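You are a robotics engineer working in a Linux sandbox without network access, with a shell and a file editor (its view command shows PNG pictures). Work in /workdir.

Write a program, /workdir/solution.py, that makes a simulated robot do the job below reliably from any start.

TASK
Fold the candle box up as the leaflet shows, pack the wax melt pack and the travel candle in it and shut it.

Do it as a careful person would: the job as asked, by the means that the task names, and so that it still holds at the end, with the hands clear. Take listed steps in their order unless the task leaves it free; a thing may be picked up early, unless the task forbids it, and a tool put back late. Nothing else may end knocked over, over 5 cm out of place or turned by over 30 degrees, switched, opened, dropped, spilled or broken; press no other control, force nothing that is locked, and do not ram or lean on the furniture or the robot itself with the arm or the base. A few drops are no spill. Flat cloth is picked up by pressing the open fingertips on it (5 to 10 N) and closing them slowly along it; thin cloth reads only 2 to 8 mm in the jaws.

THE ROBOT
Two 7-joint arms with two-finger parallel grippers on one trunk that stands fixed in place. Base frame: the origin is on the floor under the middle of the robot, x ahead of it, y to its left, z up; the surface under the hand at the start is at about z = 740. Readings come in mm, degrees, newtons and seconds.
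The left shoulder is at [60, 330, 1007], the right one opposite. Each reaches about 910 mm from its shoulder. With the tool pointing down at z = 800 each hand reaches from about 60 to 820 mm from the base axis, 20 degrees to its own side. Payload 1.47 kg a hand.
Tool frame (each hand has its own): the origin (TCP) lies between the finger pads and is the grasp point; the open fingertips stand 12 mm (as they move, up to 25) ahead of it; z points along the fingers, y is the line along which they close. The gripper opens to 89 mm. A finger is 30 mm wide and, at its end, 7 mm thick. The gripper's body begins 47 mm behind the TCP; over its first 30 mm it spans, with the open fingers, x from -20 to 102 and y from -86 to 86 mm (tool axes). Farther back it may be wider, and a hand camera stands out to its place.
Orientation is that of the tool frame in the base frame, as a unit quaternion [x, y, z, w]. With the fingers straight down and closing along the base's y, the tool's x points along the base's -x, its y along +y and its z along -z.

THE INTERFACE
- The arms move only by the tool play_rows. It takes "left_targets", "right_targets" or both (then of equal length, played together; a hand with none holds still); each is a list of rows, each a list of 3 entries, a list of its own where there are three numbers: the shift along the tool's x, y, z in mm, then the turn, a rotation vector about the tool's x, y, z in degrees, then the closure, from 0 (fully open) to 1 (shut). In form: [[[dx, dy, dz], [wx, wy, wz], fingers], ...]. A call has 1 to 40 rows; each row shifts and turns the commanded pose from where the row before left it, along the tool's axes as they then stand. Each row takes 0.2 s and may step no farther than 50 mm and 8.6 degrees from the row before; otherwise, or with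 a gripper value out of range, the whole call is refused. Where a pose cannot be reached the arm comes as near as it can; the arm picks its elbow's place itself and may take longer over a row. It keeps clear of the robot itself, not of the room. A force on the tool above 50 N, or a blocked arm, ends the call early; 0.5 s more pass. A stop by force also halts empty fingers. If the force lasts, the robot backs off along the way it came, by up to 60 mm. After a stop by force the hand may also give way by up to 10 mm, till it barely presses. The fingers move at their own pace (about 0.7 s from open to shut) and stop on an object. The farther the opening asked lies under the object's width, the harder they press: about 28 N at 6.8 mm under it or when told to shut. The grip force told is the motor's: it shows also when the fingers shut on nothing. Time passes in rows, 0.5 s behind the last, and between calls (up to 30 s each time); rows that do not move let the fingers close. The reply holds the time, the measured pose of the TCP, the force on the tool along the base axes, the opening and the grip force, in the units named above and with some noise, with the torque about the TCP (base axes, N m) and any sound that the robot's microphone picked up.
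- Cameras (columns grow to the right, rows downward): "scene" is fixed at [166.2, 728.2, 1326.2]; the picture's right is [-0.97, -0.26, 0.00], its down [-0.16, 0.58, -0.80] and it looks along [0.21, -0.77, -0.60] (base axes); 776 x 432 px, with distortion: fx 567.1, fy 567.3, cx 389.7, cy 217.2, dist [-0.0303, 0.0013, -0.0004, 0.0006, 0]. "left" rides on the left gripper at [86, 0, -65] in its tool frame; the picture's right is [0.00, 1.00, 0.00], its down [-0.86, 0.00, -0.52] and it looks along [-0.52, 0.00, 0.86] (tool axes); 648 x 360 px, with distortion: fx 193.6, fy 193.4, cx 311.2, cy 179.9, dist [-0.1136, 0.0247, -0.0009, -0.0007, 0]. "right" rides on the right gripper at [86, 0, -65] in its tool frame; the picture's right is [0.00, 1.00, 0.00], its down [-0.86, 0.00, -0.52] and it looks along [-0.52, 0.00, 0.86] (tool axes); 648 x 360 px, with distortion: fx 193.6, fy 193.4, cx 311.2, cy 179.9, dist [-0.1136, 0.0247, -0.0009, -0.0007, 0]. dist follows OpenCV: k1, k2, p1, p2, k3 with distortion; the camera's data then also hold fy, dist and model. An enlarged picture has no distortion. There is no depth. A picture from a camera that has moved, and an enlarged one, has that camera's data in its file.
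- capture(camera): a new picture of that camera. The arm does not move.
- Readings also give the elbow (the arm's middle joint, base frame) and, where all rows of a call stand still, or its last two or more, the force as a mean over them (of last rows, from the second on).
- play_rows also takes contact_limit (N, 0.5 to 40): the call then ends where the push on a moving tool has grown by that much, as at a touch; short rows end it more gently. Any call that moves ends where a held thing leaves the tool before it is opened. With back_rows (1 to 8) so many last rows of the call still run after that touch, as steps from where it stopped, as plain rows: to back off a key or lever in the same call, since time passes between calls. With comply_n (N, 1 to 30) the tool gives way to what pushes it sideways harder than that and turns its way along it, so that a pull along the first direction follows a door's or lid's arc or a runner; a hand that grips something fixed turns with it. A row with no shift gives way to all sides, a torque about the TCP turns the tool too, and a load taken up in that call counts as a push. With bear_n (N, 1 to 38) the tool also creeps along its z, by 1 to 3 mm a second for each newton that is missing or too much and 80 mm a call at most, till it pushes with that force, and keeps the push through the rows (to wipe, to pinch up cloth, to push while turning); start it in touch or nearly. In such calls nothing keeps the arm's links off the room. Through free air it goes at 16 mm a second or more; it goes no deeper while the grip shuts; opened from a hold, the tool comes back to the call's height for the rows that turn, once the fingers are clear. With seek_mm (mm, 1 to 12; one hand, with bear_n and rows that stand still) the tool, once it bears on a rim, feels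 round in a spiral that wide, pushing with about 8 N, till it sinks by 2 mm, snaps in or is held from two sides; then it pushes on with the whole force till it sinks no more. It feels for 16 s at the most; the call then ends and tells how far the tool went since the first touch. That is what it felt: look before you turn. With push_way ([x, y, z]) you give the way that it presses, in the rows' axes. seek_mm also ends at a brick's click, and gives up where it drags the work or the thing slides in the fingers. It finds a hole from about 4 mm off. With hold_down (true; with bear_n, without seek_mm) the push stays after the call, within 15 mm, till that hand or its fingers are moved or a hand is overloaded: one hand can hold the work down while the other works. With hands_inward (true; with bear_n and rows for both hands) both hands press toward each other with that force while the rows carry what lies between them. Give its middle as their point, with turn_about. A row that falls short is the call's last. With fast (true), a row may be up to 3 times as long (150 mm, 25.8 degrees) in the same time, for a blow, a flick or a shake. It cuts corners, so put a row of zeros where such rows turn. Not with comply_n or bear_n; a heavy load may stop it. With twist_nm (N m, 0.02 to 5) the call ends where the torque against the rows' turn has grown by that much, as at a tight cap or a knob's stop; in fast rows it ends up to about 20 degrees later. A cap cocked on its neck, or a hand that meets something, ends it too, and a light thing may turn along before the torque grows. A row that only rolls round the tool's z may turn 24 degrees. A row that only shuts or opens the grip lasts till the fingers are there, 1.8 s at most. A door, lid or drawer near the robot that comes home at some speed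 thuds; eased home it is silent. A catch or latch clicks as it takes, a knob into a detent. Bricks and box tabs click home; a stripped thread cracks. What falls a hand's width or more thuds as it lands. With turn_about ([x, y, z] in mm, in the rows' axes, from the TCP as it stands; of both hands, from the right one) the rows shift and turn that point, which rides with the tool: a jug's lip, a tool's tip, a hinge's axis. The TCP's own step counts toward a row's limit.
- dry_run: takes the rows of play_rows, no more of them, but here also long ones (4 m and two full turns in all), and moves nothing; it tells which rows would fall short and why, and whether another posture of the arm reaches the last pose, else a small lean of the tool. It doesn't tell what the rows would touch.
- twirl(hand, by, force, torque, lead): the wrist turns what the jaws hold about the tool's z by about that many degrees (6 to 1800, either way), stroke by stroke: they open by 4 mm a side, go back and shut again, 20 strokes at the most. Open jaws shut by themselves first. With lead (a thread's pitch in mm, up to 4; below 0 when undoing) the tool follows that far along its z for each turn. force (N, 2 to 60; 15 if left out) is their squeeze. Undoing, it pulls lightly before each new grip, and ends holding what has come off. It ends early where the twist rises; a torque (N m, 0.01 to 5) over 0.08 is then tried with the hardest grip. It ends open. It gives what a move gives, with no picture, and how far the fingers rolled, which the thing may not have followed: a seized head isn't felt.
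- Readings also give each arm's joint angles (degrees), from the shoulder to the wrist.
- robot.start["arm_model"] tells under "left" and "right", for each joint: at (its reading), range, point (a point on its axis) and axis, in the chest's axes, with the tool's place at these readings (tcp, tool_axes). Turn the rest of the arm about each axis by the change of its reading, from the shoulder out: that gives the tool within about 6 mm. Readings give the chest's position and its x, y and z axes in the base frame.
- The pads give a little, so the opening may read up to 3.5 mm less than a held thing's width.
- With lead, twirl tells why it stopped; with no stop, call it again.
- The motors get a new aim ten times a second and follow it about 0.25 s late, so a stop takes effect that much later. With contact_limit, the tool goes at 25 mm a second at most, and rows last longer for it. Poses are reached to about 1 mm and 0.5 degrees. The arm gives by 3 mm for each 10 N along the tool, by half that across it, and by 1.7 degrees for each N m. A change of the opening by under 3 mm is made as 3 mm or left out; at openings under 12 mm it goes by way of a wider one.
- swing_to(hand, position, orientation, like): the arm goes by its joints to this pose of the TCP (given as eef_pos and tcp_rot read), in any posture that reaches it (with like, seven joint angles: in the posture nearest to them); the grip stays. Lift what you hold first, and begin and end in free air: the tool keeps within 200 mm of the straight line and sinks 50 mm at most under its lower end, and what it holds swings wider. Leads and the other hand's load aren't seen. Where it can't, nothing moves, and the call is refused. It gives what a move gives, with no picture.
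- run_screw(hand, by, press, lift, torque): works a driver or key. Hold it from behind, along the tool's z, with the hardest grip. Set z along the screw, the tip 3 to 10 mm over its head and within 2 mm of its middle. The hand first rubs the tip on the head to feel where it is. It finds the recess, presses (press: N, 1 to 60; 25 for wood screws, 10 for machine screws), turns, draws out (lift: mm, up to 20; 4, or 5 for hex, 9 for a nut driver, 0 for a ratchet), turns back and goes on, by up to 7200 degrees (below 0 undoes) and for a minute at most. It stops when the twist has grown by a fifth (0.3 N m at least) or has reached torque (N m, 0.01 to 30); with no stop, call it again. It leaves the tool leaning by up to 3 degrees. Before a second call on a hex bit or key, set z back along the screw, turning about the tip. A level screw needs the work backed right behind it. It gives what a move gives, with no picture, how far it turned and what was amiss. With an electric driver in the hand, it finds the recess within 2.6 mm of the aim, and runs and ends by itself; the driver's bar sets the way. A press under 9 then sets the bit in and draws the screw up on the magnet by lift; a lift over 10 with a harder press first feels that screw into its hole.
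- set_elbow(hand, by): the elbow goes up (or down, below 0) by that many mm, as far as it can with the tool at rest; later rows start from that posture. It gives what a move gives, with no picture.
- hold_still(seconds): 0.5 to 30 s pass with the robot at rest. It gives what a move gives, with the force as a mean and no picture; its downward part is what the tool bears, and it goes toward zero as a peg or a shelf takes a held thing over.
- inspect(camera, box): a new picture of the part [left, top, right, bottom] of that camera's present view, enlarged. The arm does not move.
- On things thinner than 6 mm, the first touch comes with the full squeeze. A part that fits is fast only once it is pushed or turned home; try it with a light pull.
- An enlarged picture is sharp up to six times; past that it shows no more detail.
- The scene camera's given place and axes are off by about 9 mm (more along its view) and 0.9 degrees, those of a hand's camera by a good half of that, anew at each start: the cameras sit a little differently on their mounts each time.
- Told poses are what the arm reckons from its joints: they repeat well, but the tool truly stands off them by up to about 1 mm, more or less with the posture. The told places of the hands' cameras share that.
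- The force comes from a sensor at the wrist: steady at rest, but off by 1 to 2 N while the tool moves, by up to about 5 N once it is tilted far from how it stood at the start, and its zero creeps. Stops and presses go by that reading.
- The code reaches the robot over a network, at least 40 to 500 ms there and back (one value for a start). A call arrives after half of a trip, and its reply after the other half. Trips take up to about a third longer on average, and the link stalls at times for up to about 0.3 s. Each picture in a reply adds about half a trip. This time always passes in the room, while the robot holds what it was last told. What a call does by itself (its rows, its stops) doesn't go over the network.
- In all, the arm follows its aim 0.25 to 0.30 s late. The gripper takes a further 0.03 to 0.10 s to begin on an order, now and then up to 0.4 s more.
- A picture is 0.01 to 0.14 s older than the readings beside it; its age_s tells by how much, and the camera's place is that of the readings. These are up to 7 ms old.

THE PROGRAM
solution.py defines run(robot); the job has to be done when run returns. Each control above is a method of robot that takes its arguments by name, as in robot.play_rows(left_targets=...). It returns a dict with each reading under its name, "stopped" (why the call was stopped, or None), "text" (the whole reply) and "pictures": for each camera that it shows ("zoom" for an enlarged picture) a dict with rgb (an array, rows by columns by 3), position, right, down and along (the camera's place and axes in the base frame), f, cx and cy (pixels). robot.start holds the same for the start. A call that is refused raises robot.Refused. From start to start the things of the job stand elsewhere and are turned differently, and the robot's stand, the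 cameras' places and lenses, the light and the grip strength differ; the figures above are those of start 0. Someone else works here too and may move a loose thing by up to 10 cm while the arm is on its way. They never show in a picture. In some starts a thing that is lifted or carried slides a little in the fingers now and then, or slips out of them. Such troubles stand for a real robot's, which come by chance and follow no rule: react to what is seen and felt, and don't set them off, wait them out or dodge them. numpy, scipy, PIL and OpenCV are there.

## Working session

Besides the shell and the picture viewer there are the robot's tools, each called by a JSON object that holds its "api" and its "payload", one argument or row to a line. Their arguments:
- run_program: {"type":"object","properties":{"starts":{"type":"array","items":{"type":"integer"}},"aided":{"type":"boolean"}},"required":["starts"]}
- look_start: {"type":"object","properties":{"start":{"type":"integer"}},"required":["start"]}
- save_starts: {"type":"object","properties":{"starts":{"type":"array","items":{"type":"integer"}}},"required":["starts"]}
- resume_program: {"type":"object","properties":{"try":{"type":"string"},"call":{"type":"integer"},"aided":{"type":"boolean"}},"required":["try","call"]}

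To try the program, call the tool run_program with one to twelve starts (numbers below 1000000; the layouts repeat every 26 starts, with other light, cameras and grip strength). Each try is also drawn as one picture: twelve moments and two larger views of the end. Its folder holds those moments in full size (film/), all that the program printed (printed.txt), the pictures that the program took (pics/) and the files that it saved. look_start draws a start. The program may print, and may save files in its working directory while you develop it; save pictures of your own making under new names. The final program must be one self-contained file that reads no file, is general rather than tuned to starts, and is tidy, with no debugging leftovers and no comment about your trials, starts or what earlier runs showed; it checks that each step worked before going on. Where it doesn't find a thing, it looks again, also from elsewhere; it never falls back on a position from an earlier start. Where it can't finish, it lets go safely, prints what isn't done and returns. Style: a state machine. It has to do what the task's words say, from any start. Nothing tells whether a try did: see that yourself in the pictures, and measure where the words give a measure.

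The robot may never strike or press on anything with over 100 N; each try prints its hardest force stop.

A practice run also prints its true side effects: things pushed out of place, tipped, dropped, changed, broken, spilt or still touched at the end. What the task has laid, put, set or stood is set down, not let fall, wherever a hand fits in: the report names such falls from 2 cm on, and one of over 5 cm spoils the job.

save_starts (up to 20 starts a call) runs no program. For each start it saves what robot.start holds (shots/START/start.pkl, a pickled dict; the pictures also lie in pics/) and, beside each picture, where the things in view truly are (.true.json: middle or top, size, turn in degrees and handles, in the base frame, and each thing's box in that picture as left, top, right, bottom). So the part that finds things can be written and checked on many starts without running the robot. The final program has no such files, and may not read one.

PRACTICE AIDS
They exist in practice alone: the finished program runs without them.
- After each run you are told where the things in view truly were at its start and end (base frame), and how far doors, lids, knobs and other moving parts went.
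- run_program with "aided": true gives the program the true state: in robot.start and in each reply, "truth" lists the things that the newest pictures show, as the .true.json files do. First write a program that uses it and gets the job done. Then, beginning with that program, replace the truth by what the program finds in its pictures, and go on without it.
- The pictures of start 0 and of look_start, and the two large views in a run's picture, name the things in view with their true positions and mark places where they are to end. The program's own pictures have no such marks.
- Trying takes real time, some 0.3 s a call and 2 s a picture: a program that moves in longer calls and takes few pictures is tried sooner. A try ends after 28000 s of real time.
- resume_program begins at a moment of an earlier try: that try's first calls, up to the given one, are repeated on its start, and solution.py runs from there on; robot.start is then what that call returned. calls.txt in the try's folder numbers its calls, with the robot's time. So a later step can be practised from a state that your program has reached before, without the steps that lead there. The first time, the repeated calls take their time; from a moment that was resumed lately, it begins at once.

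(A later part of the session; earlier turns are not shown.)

```bash
cd /workdir; ls src dev; wc src/*.py; cat src/build.sh
```

```text
dev:
__pycache__
allfake.sh
brief.sh
cam.py
cl.sh
clear.py
configs.pkl
core.py
ed.py
ev.py
exp_draw.py
exp_peel.py
exp_peel2.py
exp_side.py
items.py
last.sh
lib.py
lid.py
lidev.py
lv.py
part.sh
plan.py
probe_fit.py
probe_fit2.py
probes.pkl
rep.py
replay.py
sheet.py
shut.py
startkeys.json
top.py
trueposes.pkl
v.py

src:
build.sh
dev_tail.py
fake.py
p1_base.py
p2_vision.py
p3_job.py
   151   1431  11731 src/dev_tail.py
    88    368   6064 src/fake.py
   475   2558  22147 src/p1_base.py
   402   2460  19799 src/p2_vision.py
   925   5336  47100 src/p3_job.py
  2041  12153 106841 total
#!/bin/sh
# build.sh final | build.sh "truth=True, stop='x'"
cd /workdir/src
cat p1_base.py p2_vision.py p3_job.py > ../solution.py
if [ "$1" != final ]; then cat dev_tail.py >> ../solution.py; echo "CONFIG = dict($1)" >> ../solution.py; fi
python -m py_compile ../solution.py
```

```bash
cd /workdir; cat src/p3_job.py | sed -n 1,420p
```

```text
# ---------------------------------------------------------------------------- the workbench

class Bench(Body):
    """The hands at the box: keeps track of it and turns box-frame places into waypoints."""

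    def __init__(self, robot):
        super().__init__(robot)
        self.cameras = {}
        self.box = dict.fromkeys([*HINGES, "rise", "pitch"], 0.0)
        self.front, self.rear = self.hands
        self.places, self.packed, self.lid_pressed = {}, [], False
        self.edge = self.cloths = self.region = self.snag = None

    def to_base(self, point):
        return vec(self.box["x"], self.box["y"], TABLE) + box_axes(self.box) @ point

    def to_box(self, point):
        return box_axes(self.box).T @ (point - self.to_base((0, 0, 0)))

    def along(self, *direction):
        return box_axes(self.box) @ direction

    def way(self, point, axes, width, offset=None):
        """The waypoint that has a point of the tool (else its tip's middle) at a point of the box."""
        offset = (0, 0, tip_depth(width)) if offset is None else offset
        return Way(self.to_base(point - axes @ offset),
                   box_axes(self.box) @ axes * (1, self.box["mirror"], 1), closure(width))

    def pad_way(self, point, axes, width, side, x=0.0):
        """Likewise for the tip of the pad that lies toward one side."""
        return self.way(point, axes, width, (x, np.sign(axes[:, 1] @ side) * width / 2, tip_depth(width)))

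    def pivoted(self, way, point, axis, angle):
        """A waypoint turned about a line of the box frame."""
        axes, centre = box_axes(self.box), self.to_base(point)
        spin = axes @ turn(axis, angle) @ axes.T
        return Way(centre + spin @ (way.position - centre), spin @ way.axes, way.closure)

    def tip(self, hand, x=0.0):
        return self.to_box(hand.position + hand.axes @ (x, 0, tip_depth(hand.width)))

    def push(self, hand):
        """The force that the hand exerts, in the box frame."""
        return -box_axes(self.box).T @ hand.force

    def view(self, hand, picture):
        if hand not in self.cameras:
            self.cameras[hand] = Camera(picture)
        return View(self.cameras[hand], picture, self.left.solids() + self.right.solids())

    def look(self, *hands):
        return [self.view(hand, self.call("capture", camera=hand.name)["pictures"][hand.name])
                for hand in hands or self.hands]

    def step_back(self):
        """Lifts the hands that are in free air, for another view."""
        for hand in self.hands:
            if hand.position[2] > TABLE + 85:
                with suppress(Failed):
                    self.move(hand, hand.shifted(50 * UP))

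    def locate(self, *forms, **loose):
        """Measures the box's place and the hinges named, which may be off by the degrees given.

        Of the forms given, it takes the one that matches best.
        """
        guesses = [{**self.box, **form} for form in forms] or [self.box]
        folded = [key for key in HINGES if any(guess[key] > 3 for guess in guesses)]
        spread = {"x": 12, "y": 12, "yaw": 6, "pitch": 0.3, "rise": 0.5, **dict.fromkeys(folded, 2.5), **loose}
        steps = {"x": 32, "y": 32, "yaw": 12, **{key: off for key, off in loose.items() if off > 5}}

        def best_fit(**place):
            fits = [(fit_box(views, start, spread), guess) for guess in ({**each, **place} for each in guesses)
                    for start in (guess, match_box(views, guess, steps))]
            return max(fits, key=lambda pair: np.divide(*pair[0].agreement.sum(axis=0) + (0, 30)))
        for _ in range(3):
            views = self.look()
            fit, guess = best_fit()
            if loose and np.hypot(fit.box["x"] - guess["x"], fit.box["y"] - guess["y"]) > 10:
                fit, guess = best_fit(**{key: fit.box[key] for key in ("x", "y", "yaw")})
            self.last = fit
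            matched, telling = fit.agreement.sum(axis=0)
            if matched > 0.6 * telling and max(fit.doubt[key] for key in ("x", "y", "yaw")) < 1:
                self.box = {**guess, **{key: fit.box[key] for key in ("x", "y", "yaw", *loose)}}
                return views
            self.step_back()
        raise Failed("the box was not to be made out")

    def end_of(self, hand):
        """The sign of Y on the side from which a hand comes."""
        return -1 if hand is self.front else 1

    def side_hands(self, place):
        """The hands for the near and the far side of a box at this place, so that the arms do not cross."""
        beyond = place["y"] - 200 * box_axes({**self.box, **place})[1, 0]
        return self.hands[::-1] if beyond > 0 else self.hands

    def unpacked(self):
        return [item for item in (WAX, CANDLE) if item.name not in self.packed]

    def item_corners(self):
        """The corners of the items that were seen on the table."""
        return [corner for item in self.unpacked() if item.name in self.places
                for corner in placed(item.shape, self.places[item.name])]

    def clear_stretch(self):
        """A y at which a finger has room beside the far edge."""
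        things = [self.to_box(corner)[:2] for corner in self.item_corners()]

        def room(y):
            return min([40] + [np.linalg.norm(thing - (-122, y)) for thing in things]) - abs(y - 5) / 20
        return max(range(-40, 46, 5), key=room)

    def work_place(self, best, nearest_edge, half_width):
        """Where to work on the box: between the cloths, at the best x that edge and items allow."""
        mirror = self.box["mirror"]
        nearest_item = min((x for x, _, _ in self.item_corners()), default=np.inf)
        least, most = np.add(self.cloths, (325, -225) if mirror > 0 else (222, -302))
        return {"x": max(self.edge + nearest_edge, min(best, nearest_item - half_width - 10)),
                "y": min(max(0, least), most), "yaw": 90.0 + 90 * mirror}

    def hold(self, hand, point, axes, force, height=2 * HALF):
        """Keeps a point pressed down with the shut fingers, and looks whether it is the right one."""
        self.move(hand, *(self.way((*point, height + z), axes, 0) for z in (55, 20, 9, 4)))
        self.bear(hand, force, -UP, stay=True)
        self.require(self.push(hand)[2] < -force / 2, "the holding hand found nothing to press on")
        self.locate()
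        self.require(np.linalg.norm(self.tip(hand)[:2] - point) < 12, "the box has moved")

    def stand_on(self, hand, force, sideways):
        """Keeps a hand pressed down, its arm eased till it pushes sideways only as much as given."""
        self.bear(hand, force, -UP, stay=True)
        for _ in range(4):
            excess = self.push(hand)[:2] - sideways
            if np.linalg.norm(excess) < 1.5:
                break
            self.bear(hand, force, -UP, 1.0, stay=True, shift=self.along(*-excess / 1.2, 0))

    def pinch(self, hand, way, thickness=2 * HALF):
        """Shuts the fingers and makes sure of what is between them."""
        self.move(hand, way._replace(closure=1.0))
        self.check_pinch(hand, thickness)

    def check_pinch(self, hand, thickness=2 * HALF):
        self.require(thickness - 1.5 < hand.width < thickness + 2,
                     f"the {hand.name} hand's fingers are {hand.width:.1f} mm apart, not {thickness:.1f}")

    def feel(self, hand, way_at, depth, direction, force, stiffness):
        """Goes deeper or back along a line till the hand pushes with about this force."""
        idle = self.push(hand) @ direction
        for _ in range(6):
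            self.move(hand, *[way_at(depth)] * 2, step=4)
            missing = force - (self.push(hand) @ direction - idle)
            if abs(missing) < 1.2:
                return depth
            depth += np.clip(missing / stiffness, -4, 4)
        raise Failed("the finger did not find its touch")

    def let_go(self):
        """Sets down what is held, opens the fingers and takes both hands away, upward."""
        for hand in self.hands:
            hand.aim_where_it_is()
            try:
                if hand.width > 40 and closure(hand.width) < hand.aim.closure - 0.02:
                    self.move(hand, hand.shifted(-70 * UP), contact_limit=3, step=4)
                if hand.position[2] < TABLE + 200:
                    width = min(hand.width + 12, OPEN) if hand.width > 1 else 0
                    self.move(hand, *[hand.shifted(width=width)] * 3)
                    self.move(hand, hand.shifted(-45 * hand.axes[:, 2]), step=12)
                self.rise(180, hand)
            except Failed as trouble:
                print(f"The {hand.name} hand could not draw back fully: {trouble}.")


def lid_frame(back, lid=0.0):
    """The lid's hinge, the direction along the lid and its inner face's normal."""
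    angle = back + lid
    return (vec(0, FLOOR_Y + WALL * cosd(back), HALF + WALL * sind(back)),
            vec(0, cosd(angle), sind(angle)), vec(0, -sind(angle), cosd(angle)))


def lid_point(back, lid, x, along, inward):
    hinge, direction, normal = lid_frame(back, lid)
    return hinge + x * X + along * direction + inward * normal


# ---------------------------------------------------------------------------- the job

class Job(Bench):
    """The states: each is a method that returns the name of the next one."""

    TRIES = 4
    AFTER_TROUBLE = {"free_blank": "check_snag", "fold_front_wall": "check_front_wall", "tuck_wings": "check_lid",
                     "raise_lid": "check_lid", "tuck_flap": "check_lid", "press_lid": "check_lid"}

    def run(self, state="survey"):
        tries = Counter()
        while state != "done":
            tries[state] += 1
            if tries[state] > self.TRIES * (3 if state.startswith(("check", "make")) else 1):
                print(f"Not done: {state.replace('_', ' ')} and the steps after it.")
                return
            try:
                if state != "survey":
                    Rehearsal(self).plan(state)
                state = getattr(self, state)()
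            except Failed as trouble:
                print(f"{state}: {trouble}.")
                self.let_go()
                state = self.AFTER_TROUBLE.get(state, state)
        print("The box is folded, packed and shut.")

    # -- finding things

    def survey(self):
        """Finds the blank and the items, and from the blank's views how the cameras sit."""
        pictures = self.readings.get("pictures") or {}
        at_start = all(hand.name in pictures for hand in self.hands)
        sights = [[self.view(hand, pictures[hand.name]) for hand in self.hands] if at_start else self.look()]
        for swivel in (175, 270, 175, 90, 175, 270):
            match, x, y, _ = find_blank(sights[-1])
            self.spread_hands(*((x, y) if match > 0.4 else (440, 60)), swivel)
            sights = sights[-2:] + [self.look()]
            if len(sights) == 3 and swivel == 270 and self.calibrate(sum(sights, [])):
                break
        else:
            raise Failed("the blank was not found")
        views = sum(sights, [])
        mirror = self.box["mirror"] = 1 if cosd(self.box["yaw"]) < 0 else -1
        self.front, self.rear = self.hands[::mirror]
        self.edge, right, left = work_area(views, self.box)
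        self.cloths, self.snag = (right, left), find_snag(views, self.box)
        self.right.chain.side_room = 506 - (left + right) / 2
        x, y = PLAN[..., 0], PLAN[..., 1]
        self.region = (x > self.edge) & (x < self.edge + 400) & (y > right - 80) & (y < left + 100)
        for item in (WAX, CANDLE):
            place = find_item(item, views, self.region)
            if place:
                self.places[item.name] = place
        return "crease_near_side"

    def spread_hands(self, x, y, swivel):
        """Poses both hands over a spot, their cameras turned so far from the robot by way of inboard."""
        ahead, apart, height = {90: (0, 190, 260), 175: (45, 165, 220), 270: (0, 120, 160)}[swivel]
        self.approach({hand: Way(vec(max(x, 420) + ahead, min(y, 90) + side * apart, TABLE + height),
                                 tool(180 + side * swivel), 0.0)
                       for hand, side in zip(self.hands, (1, -1))})

    def calibrate(self, views):
        """Fits the blank and both cameras' mounts to views of it; tells whether they all agree."""
        cameras = list(self.cameras.values())
        for camera in cameras:
            camera.error[:] = 0
        match, x, y, yaw = find_blank(views)
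        guess = {**self.box, "x": x, "y": y, "yaw": yaw, "mirror": 1}
        fit = fit_box(views, guess, {"x": 20, "y": 20, "yaw": 6}, cameras, (14, 12, 9, 6, 4, 3, 3))
        self.box = fit.box
        return match > 0.3 and len(fit.agreement) > 4 and all(a > 0.6 * b for a, b in fit.agreement)

    # -- leaflet, step 2: the sides

    def crease_near_side(self):
        """Holds the near side flat and lifts the rest, so that the side then stands off the table."""
        holder, hand = self.side_hands(self.box)
        y, camera = self.clear_stretch(), 90 * self.end_of(hand)
        holding, axes = tool(camera, 12, -camera / 2), tool(camera, 4, 180)
        self.approach({holder: self.way((88, y, 110), holding, 0), hand: self.way((-85, y, 110), axes, 70)})
        self.locate(near=8)
        self.hold(holder, (88, y), holding, 25)
        self.box.update(rise=max(self.box["near"], 0), near=0.0)
        for _ in range(3):
            self.lift_far_edge(hand, axes, y)
            self.box["rise"] = 12.0
            self.locate(rise=8)
            if self.box["rise"] > 7:
                self.rise(100, holder)
                self.box.update(near=self.box["rise"], rise=0.0)
                return "fold_near_side"
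        self.box.update(near=self.box["rise"], rise=0.0)
        raise Failed("the blank's far edge slid off the finger")

    def lift_far_edge(self, hand, axes, y):
        """Presses a pad against the far edge and takes it along, upward, by friction."""
        length = 2 * FLOOR_X + SIDE

        def at(radius, height, angle=0.0):
            point = (FLOOR_X - radius * cosd(angle), y, height + radius * sind(angle))
            return self.pad_way(point, axes, 70, -X)
        low = max(self.box["rise"] - 1.0, 0) if self.box["rise"] > 2 else 0
        self.move(hand, *(at(length + 8, z, low) for z in (45, 15, 6, 6)))
        height = 0 if low else -self.feel(hand, lambda depth: at(length + 8, -depth), -1, -UP, 2.5, 3.3)
        radius = length - self.feel(hand, lambda depth: at(length - depth, height, low), 4, X, 7.5, 1.3)
        self.move(hand, *(at(radius, height, angle) for angle in np.linspace(low, 36, 12)))
        self.wait(1.5)
        self.move(hand, *(at(radius, height, angle) for angle in (32, 28, 24, 20)),
                  at(length + 18, height, 20), self.way((-90, y, 135), axes, 70))

    def fold_near_side(self):
        hand, holder = self.side_hands(self.box)
        self.fold_side("near", 1, hand, holder, 30 * self.end_of(hand))
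        return "crease_far_side" if self.snag is None else "free_blank"

    def near_wall(self, end, height, width):
        """A hand astride the near wall, its camera toward one end."""
        lean = 90 - self.box["near"] - 2
        point = vec(FLOOR_X, -10 * end, HALF) + height * vec(sind(lean), 0, cosd(lean))
        return self.way(point, tool(90 * end, lean, 0), width)

    def free_blank(self):
        """Pinches the cloth in which the blank's end is caught, and draws the blank out of it.

        A fold of the blank may hold the cloth back; the cloth is then led off it sideways.
        """
        left, right = self.hands
        end = self.end_of(left)
        wall, caught = partial(self.near_wall, -end), self.to_box(self.snag)

        def over_cloth(height, width):
            return self.way(caught + height * UP, tool(90 * end, 12, 90 * end), width)

        def slide_blank(shift, **options):
            before = right.position
            reply = self.move(right, right.shifted(shift), **options)
            self.box["x"], self.box["y"] = (self.to_base((0, 0, 0)) + right.position - before)[:2]
            return reply["stopped"]
        self.approach({left: over_cloth(120, 60), right: wall(100, 30)})
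        self.locate()
        caught = self.to_box(self.snag)
        self.move(left, over_cloth(45, 60))
        self.move(left, over_cloth(5, 60), contact_limit=6, step=4)
        height = self.tip(left)[2]
        self.move(left, *(over_cloth(height - sink, width) for sink, width in enumerate(np.linspace(48, 0, 4))))
        self.move(left, over_cloth(height + 10, 0), step=2)
        self.require(left.width > 1, "the cloth is not in the fingers")
        for behind in (75, 35, 110, None):
            self.locate()
            self.move(right, *(wall(z, 30) for z in (100, 70, 45, 30, 14)))
            self.pinch(right, right.aim)
            line = self.along(*unit(caught - (FLOOR_X, 0, 0)))
            held = slide_blank(self.snag - 115 * line - self.to_base(caught), contact_limit=11, step=5)
            self.check_pinch(right)
            if not held or behind is None:
                break
            spot = vec(-54 * np.sign(caught[0]), caught[1] - end * behind, 0)
            sideways, slack = self.along(*unit(caught - spot)), self.snag - self.to_base(caught)
            slide_blank(slack - 0.8 * np.linalg.norm(slack) * sideways, step=10)
            self.move(right, *[wall(14, 30)] * 2, wall(100, 30))
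            self.move(right, *(self.way(spot + z * UP, tool(-90 * end, 15, -90 * end), 0) for z in (100, 40, 14, 9)))
            self.bear(right, 22, -UP, stay=True)
            pinching = left.aim
            self.move(left, left.shifted(80 * sideways), contact_limit=15, step=5)
            self.move(left, pinching, step=15)
            self.rise(100, right)
        self.play({left: [left.shifted(width=50)] * 2, right: [right.shifted(width=30)] * 2})
        self.rise(130, left, right)
        self.require(not held, "the cloth did not come off the blank")
        return "crease_far_side"

    def check_snag(self):
        """Looks anew where a cloth lies on the blank."""
        views = []
        for swivel in (175, 270):
            self.spread_hands(self.box["x"], self.box["y"], swivel)
            views += self.look()
        self.locate(near=8)
        self.snag = find_snag(views, self.box) if views else None
        return "crease_far_side" if self.snag is None else "free_blank"

    def crease_far_side(self):
        """Slides the blank by its near wall into free room, then lifts it off the held far side."""
        goal = self.work_place(400, 90, 112)
        hand, holder = self.side_hands(goal)
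        end = self.end_of(holder)
        holding, spot, wall = tool(90 * end, 30, 180), (-86, 25 * end), partial(self.near_wall, end)
        self.approach({hand: wall(100, 30), holder: self.way((-70, 110 * end, 130), tool(90 * end, 10, 180), 0)})
        self.locate()
        self.move(hand, *(wall(height, 30) for height in (70, 45, 30, 17)))
        self.pinch(hand, hand.aim)
        self.box.update(goal)
        self.play({hand: divide(hand.aim, wall(17, 0), 16),
                   holder: divide(holder.aim, self.way((-85, 60 * end, 110), tool(90 * end, 25, 180), 0), 16)})
        self.check_pinch(hand)
        self.locate()
        self.hold(holder, spot, holding, 22)
        grip = hand.aim

        def lifted(*angles):
            return [self.pivoted(grip, (-FLOOR_X, 0, HALF), -Y, angle) for angle in angles]
        self.move(hand, *lifted(*range(4, 39, 2)))
        self.wait(2)
        self.check_pinch(hand)
        self.move(hand, *lifted(*range(34, 13, -4)))
        self.move(holder, self.way((-85, 40 * end, 100), holding, 0))
        self.rise(100, holder)
        self.move(hand, *lifted(10, 6, 3, 0), *[grip._replace(closure=closure(30))] * 2, wall(100, 30))
        self.box["far"] = 15.0
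        return "fold_far_side"

    def fold_far_side(self):
        holder, hand = self.side_hands(self.work_place(400, 90, 112))
        self.fold_side("far", -1, hand, holder, self.clear_stretch())
        return "fold_front_ears"

    def fold_side(self, name, side, hand, holder, y):
        """Runs a slanted pad under the side's edge and folds it well past upright, as it springs back."""
        outward, slant, width, bite = side * X, 30, 22, 11
        end = self.end_of(hand)
        camera = -90 * side * end
        axes, holding = tool(camera, slant, 90 - 90 * side), tool(camera, 15, 90 + 90 * side)
        ramp = -axes[:, 2]
        lowest = 1 + PAD_THICKNESS * sind(slant)

        def beside(height):
            return self.pad_way((side * (FLOOR_X + SIDE + 7), y, height), axes, width, outward)

        def under(angle):
            across = cosd(angle) * outward + sind(angle) * UP
            edge = (vec(side * FLOOR_X, y, HALF) + SIDE * across
```

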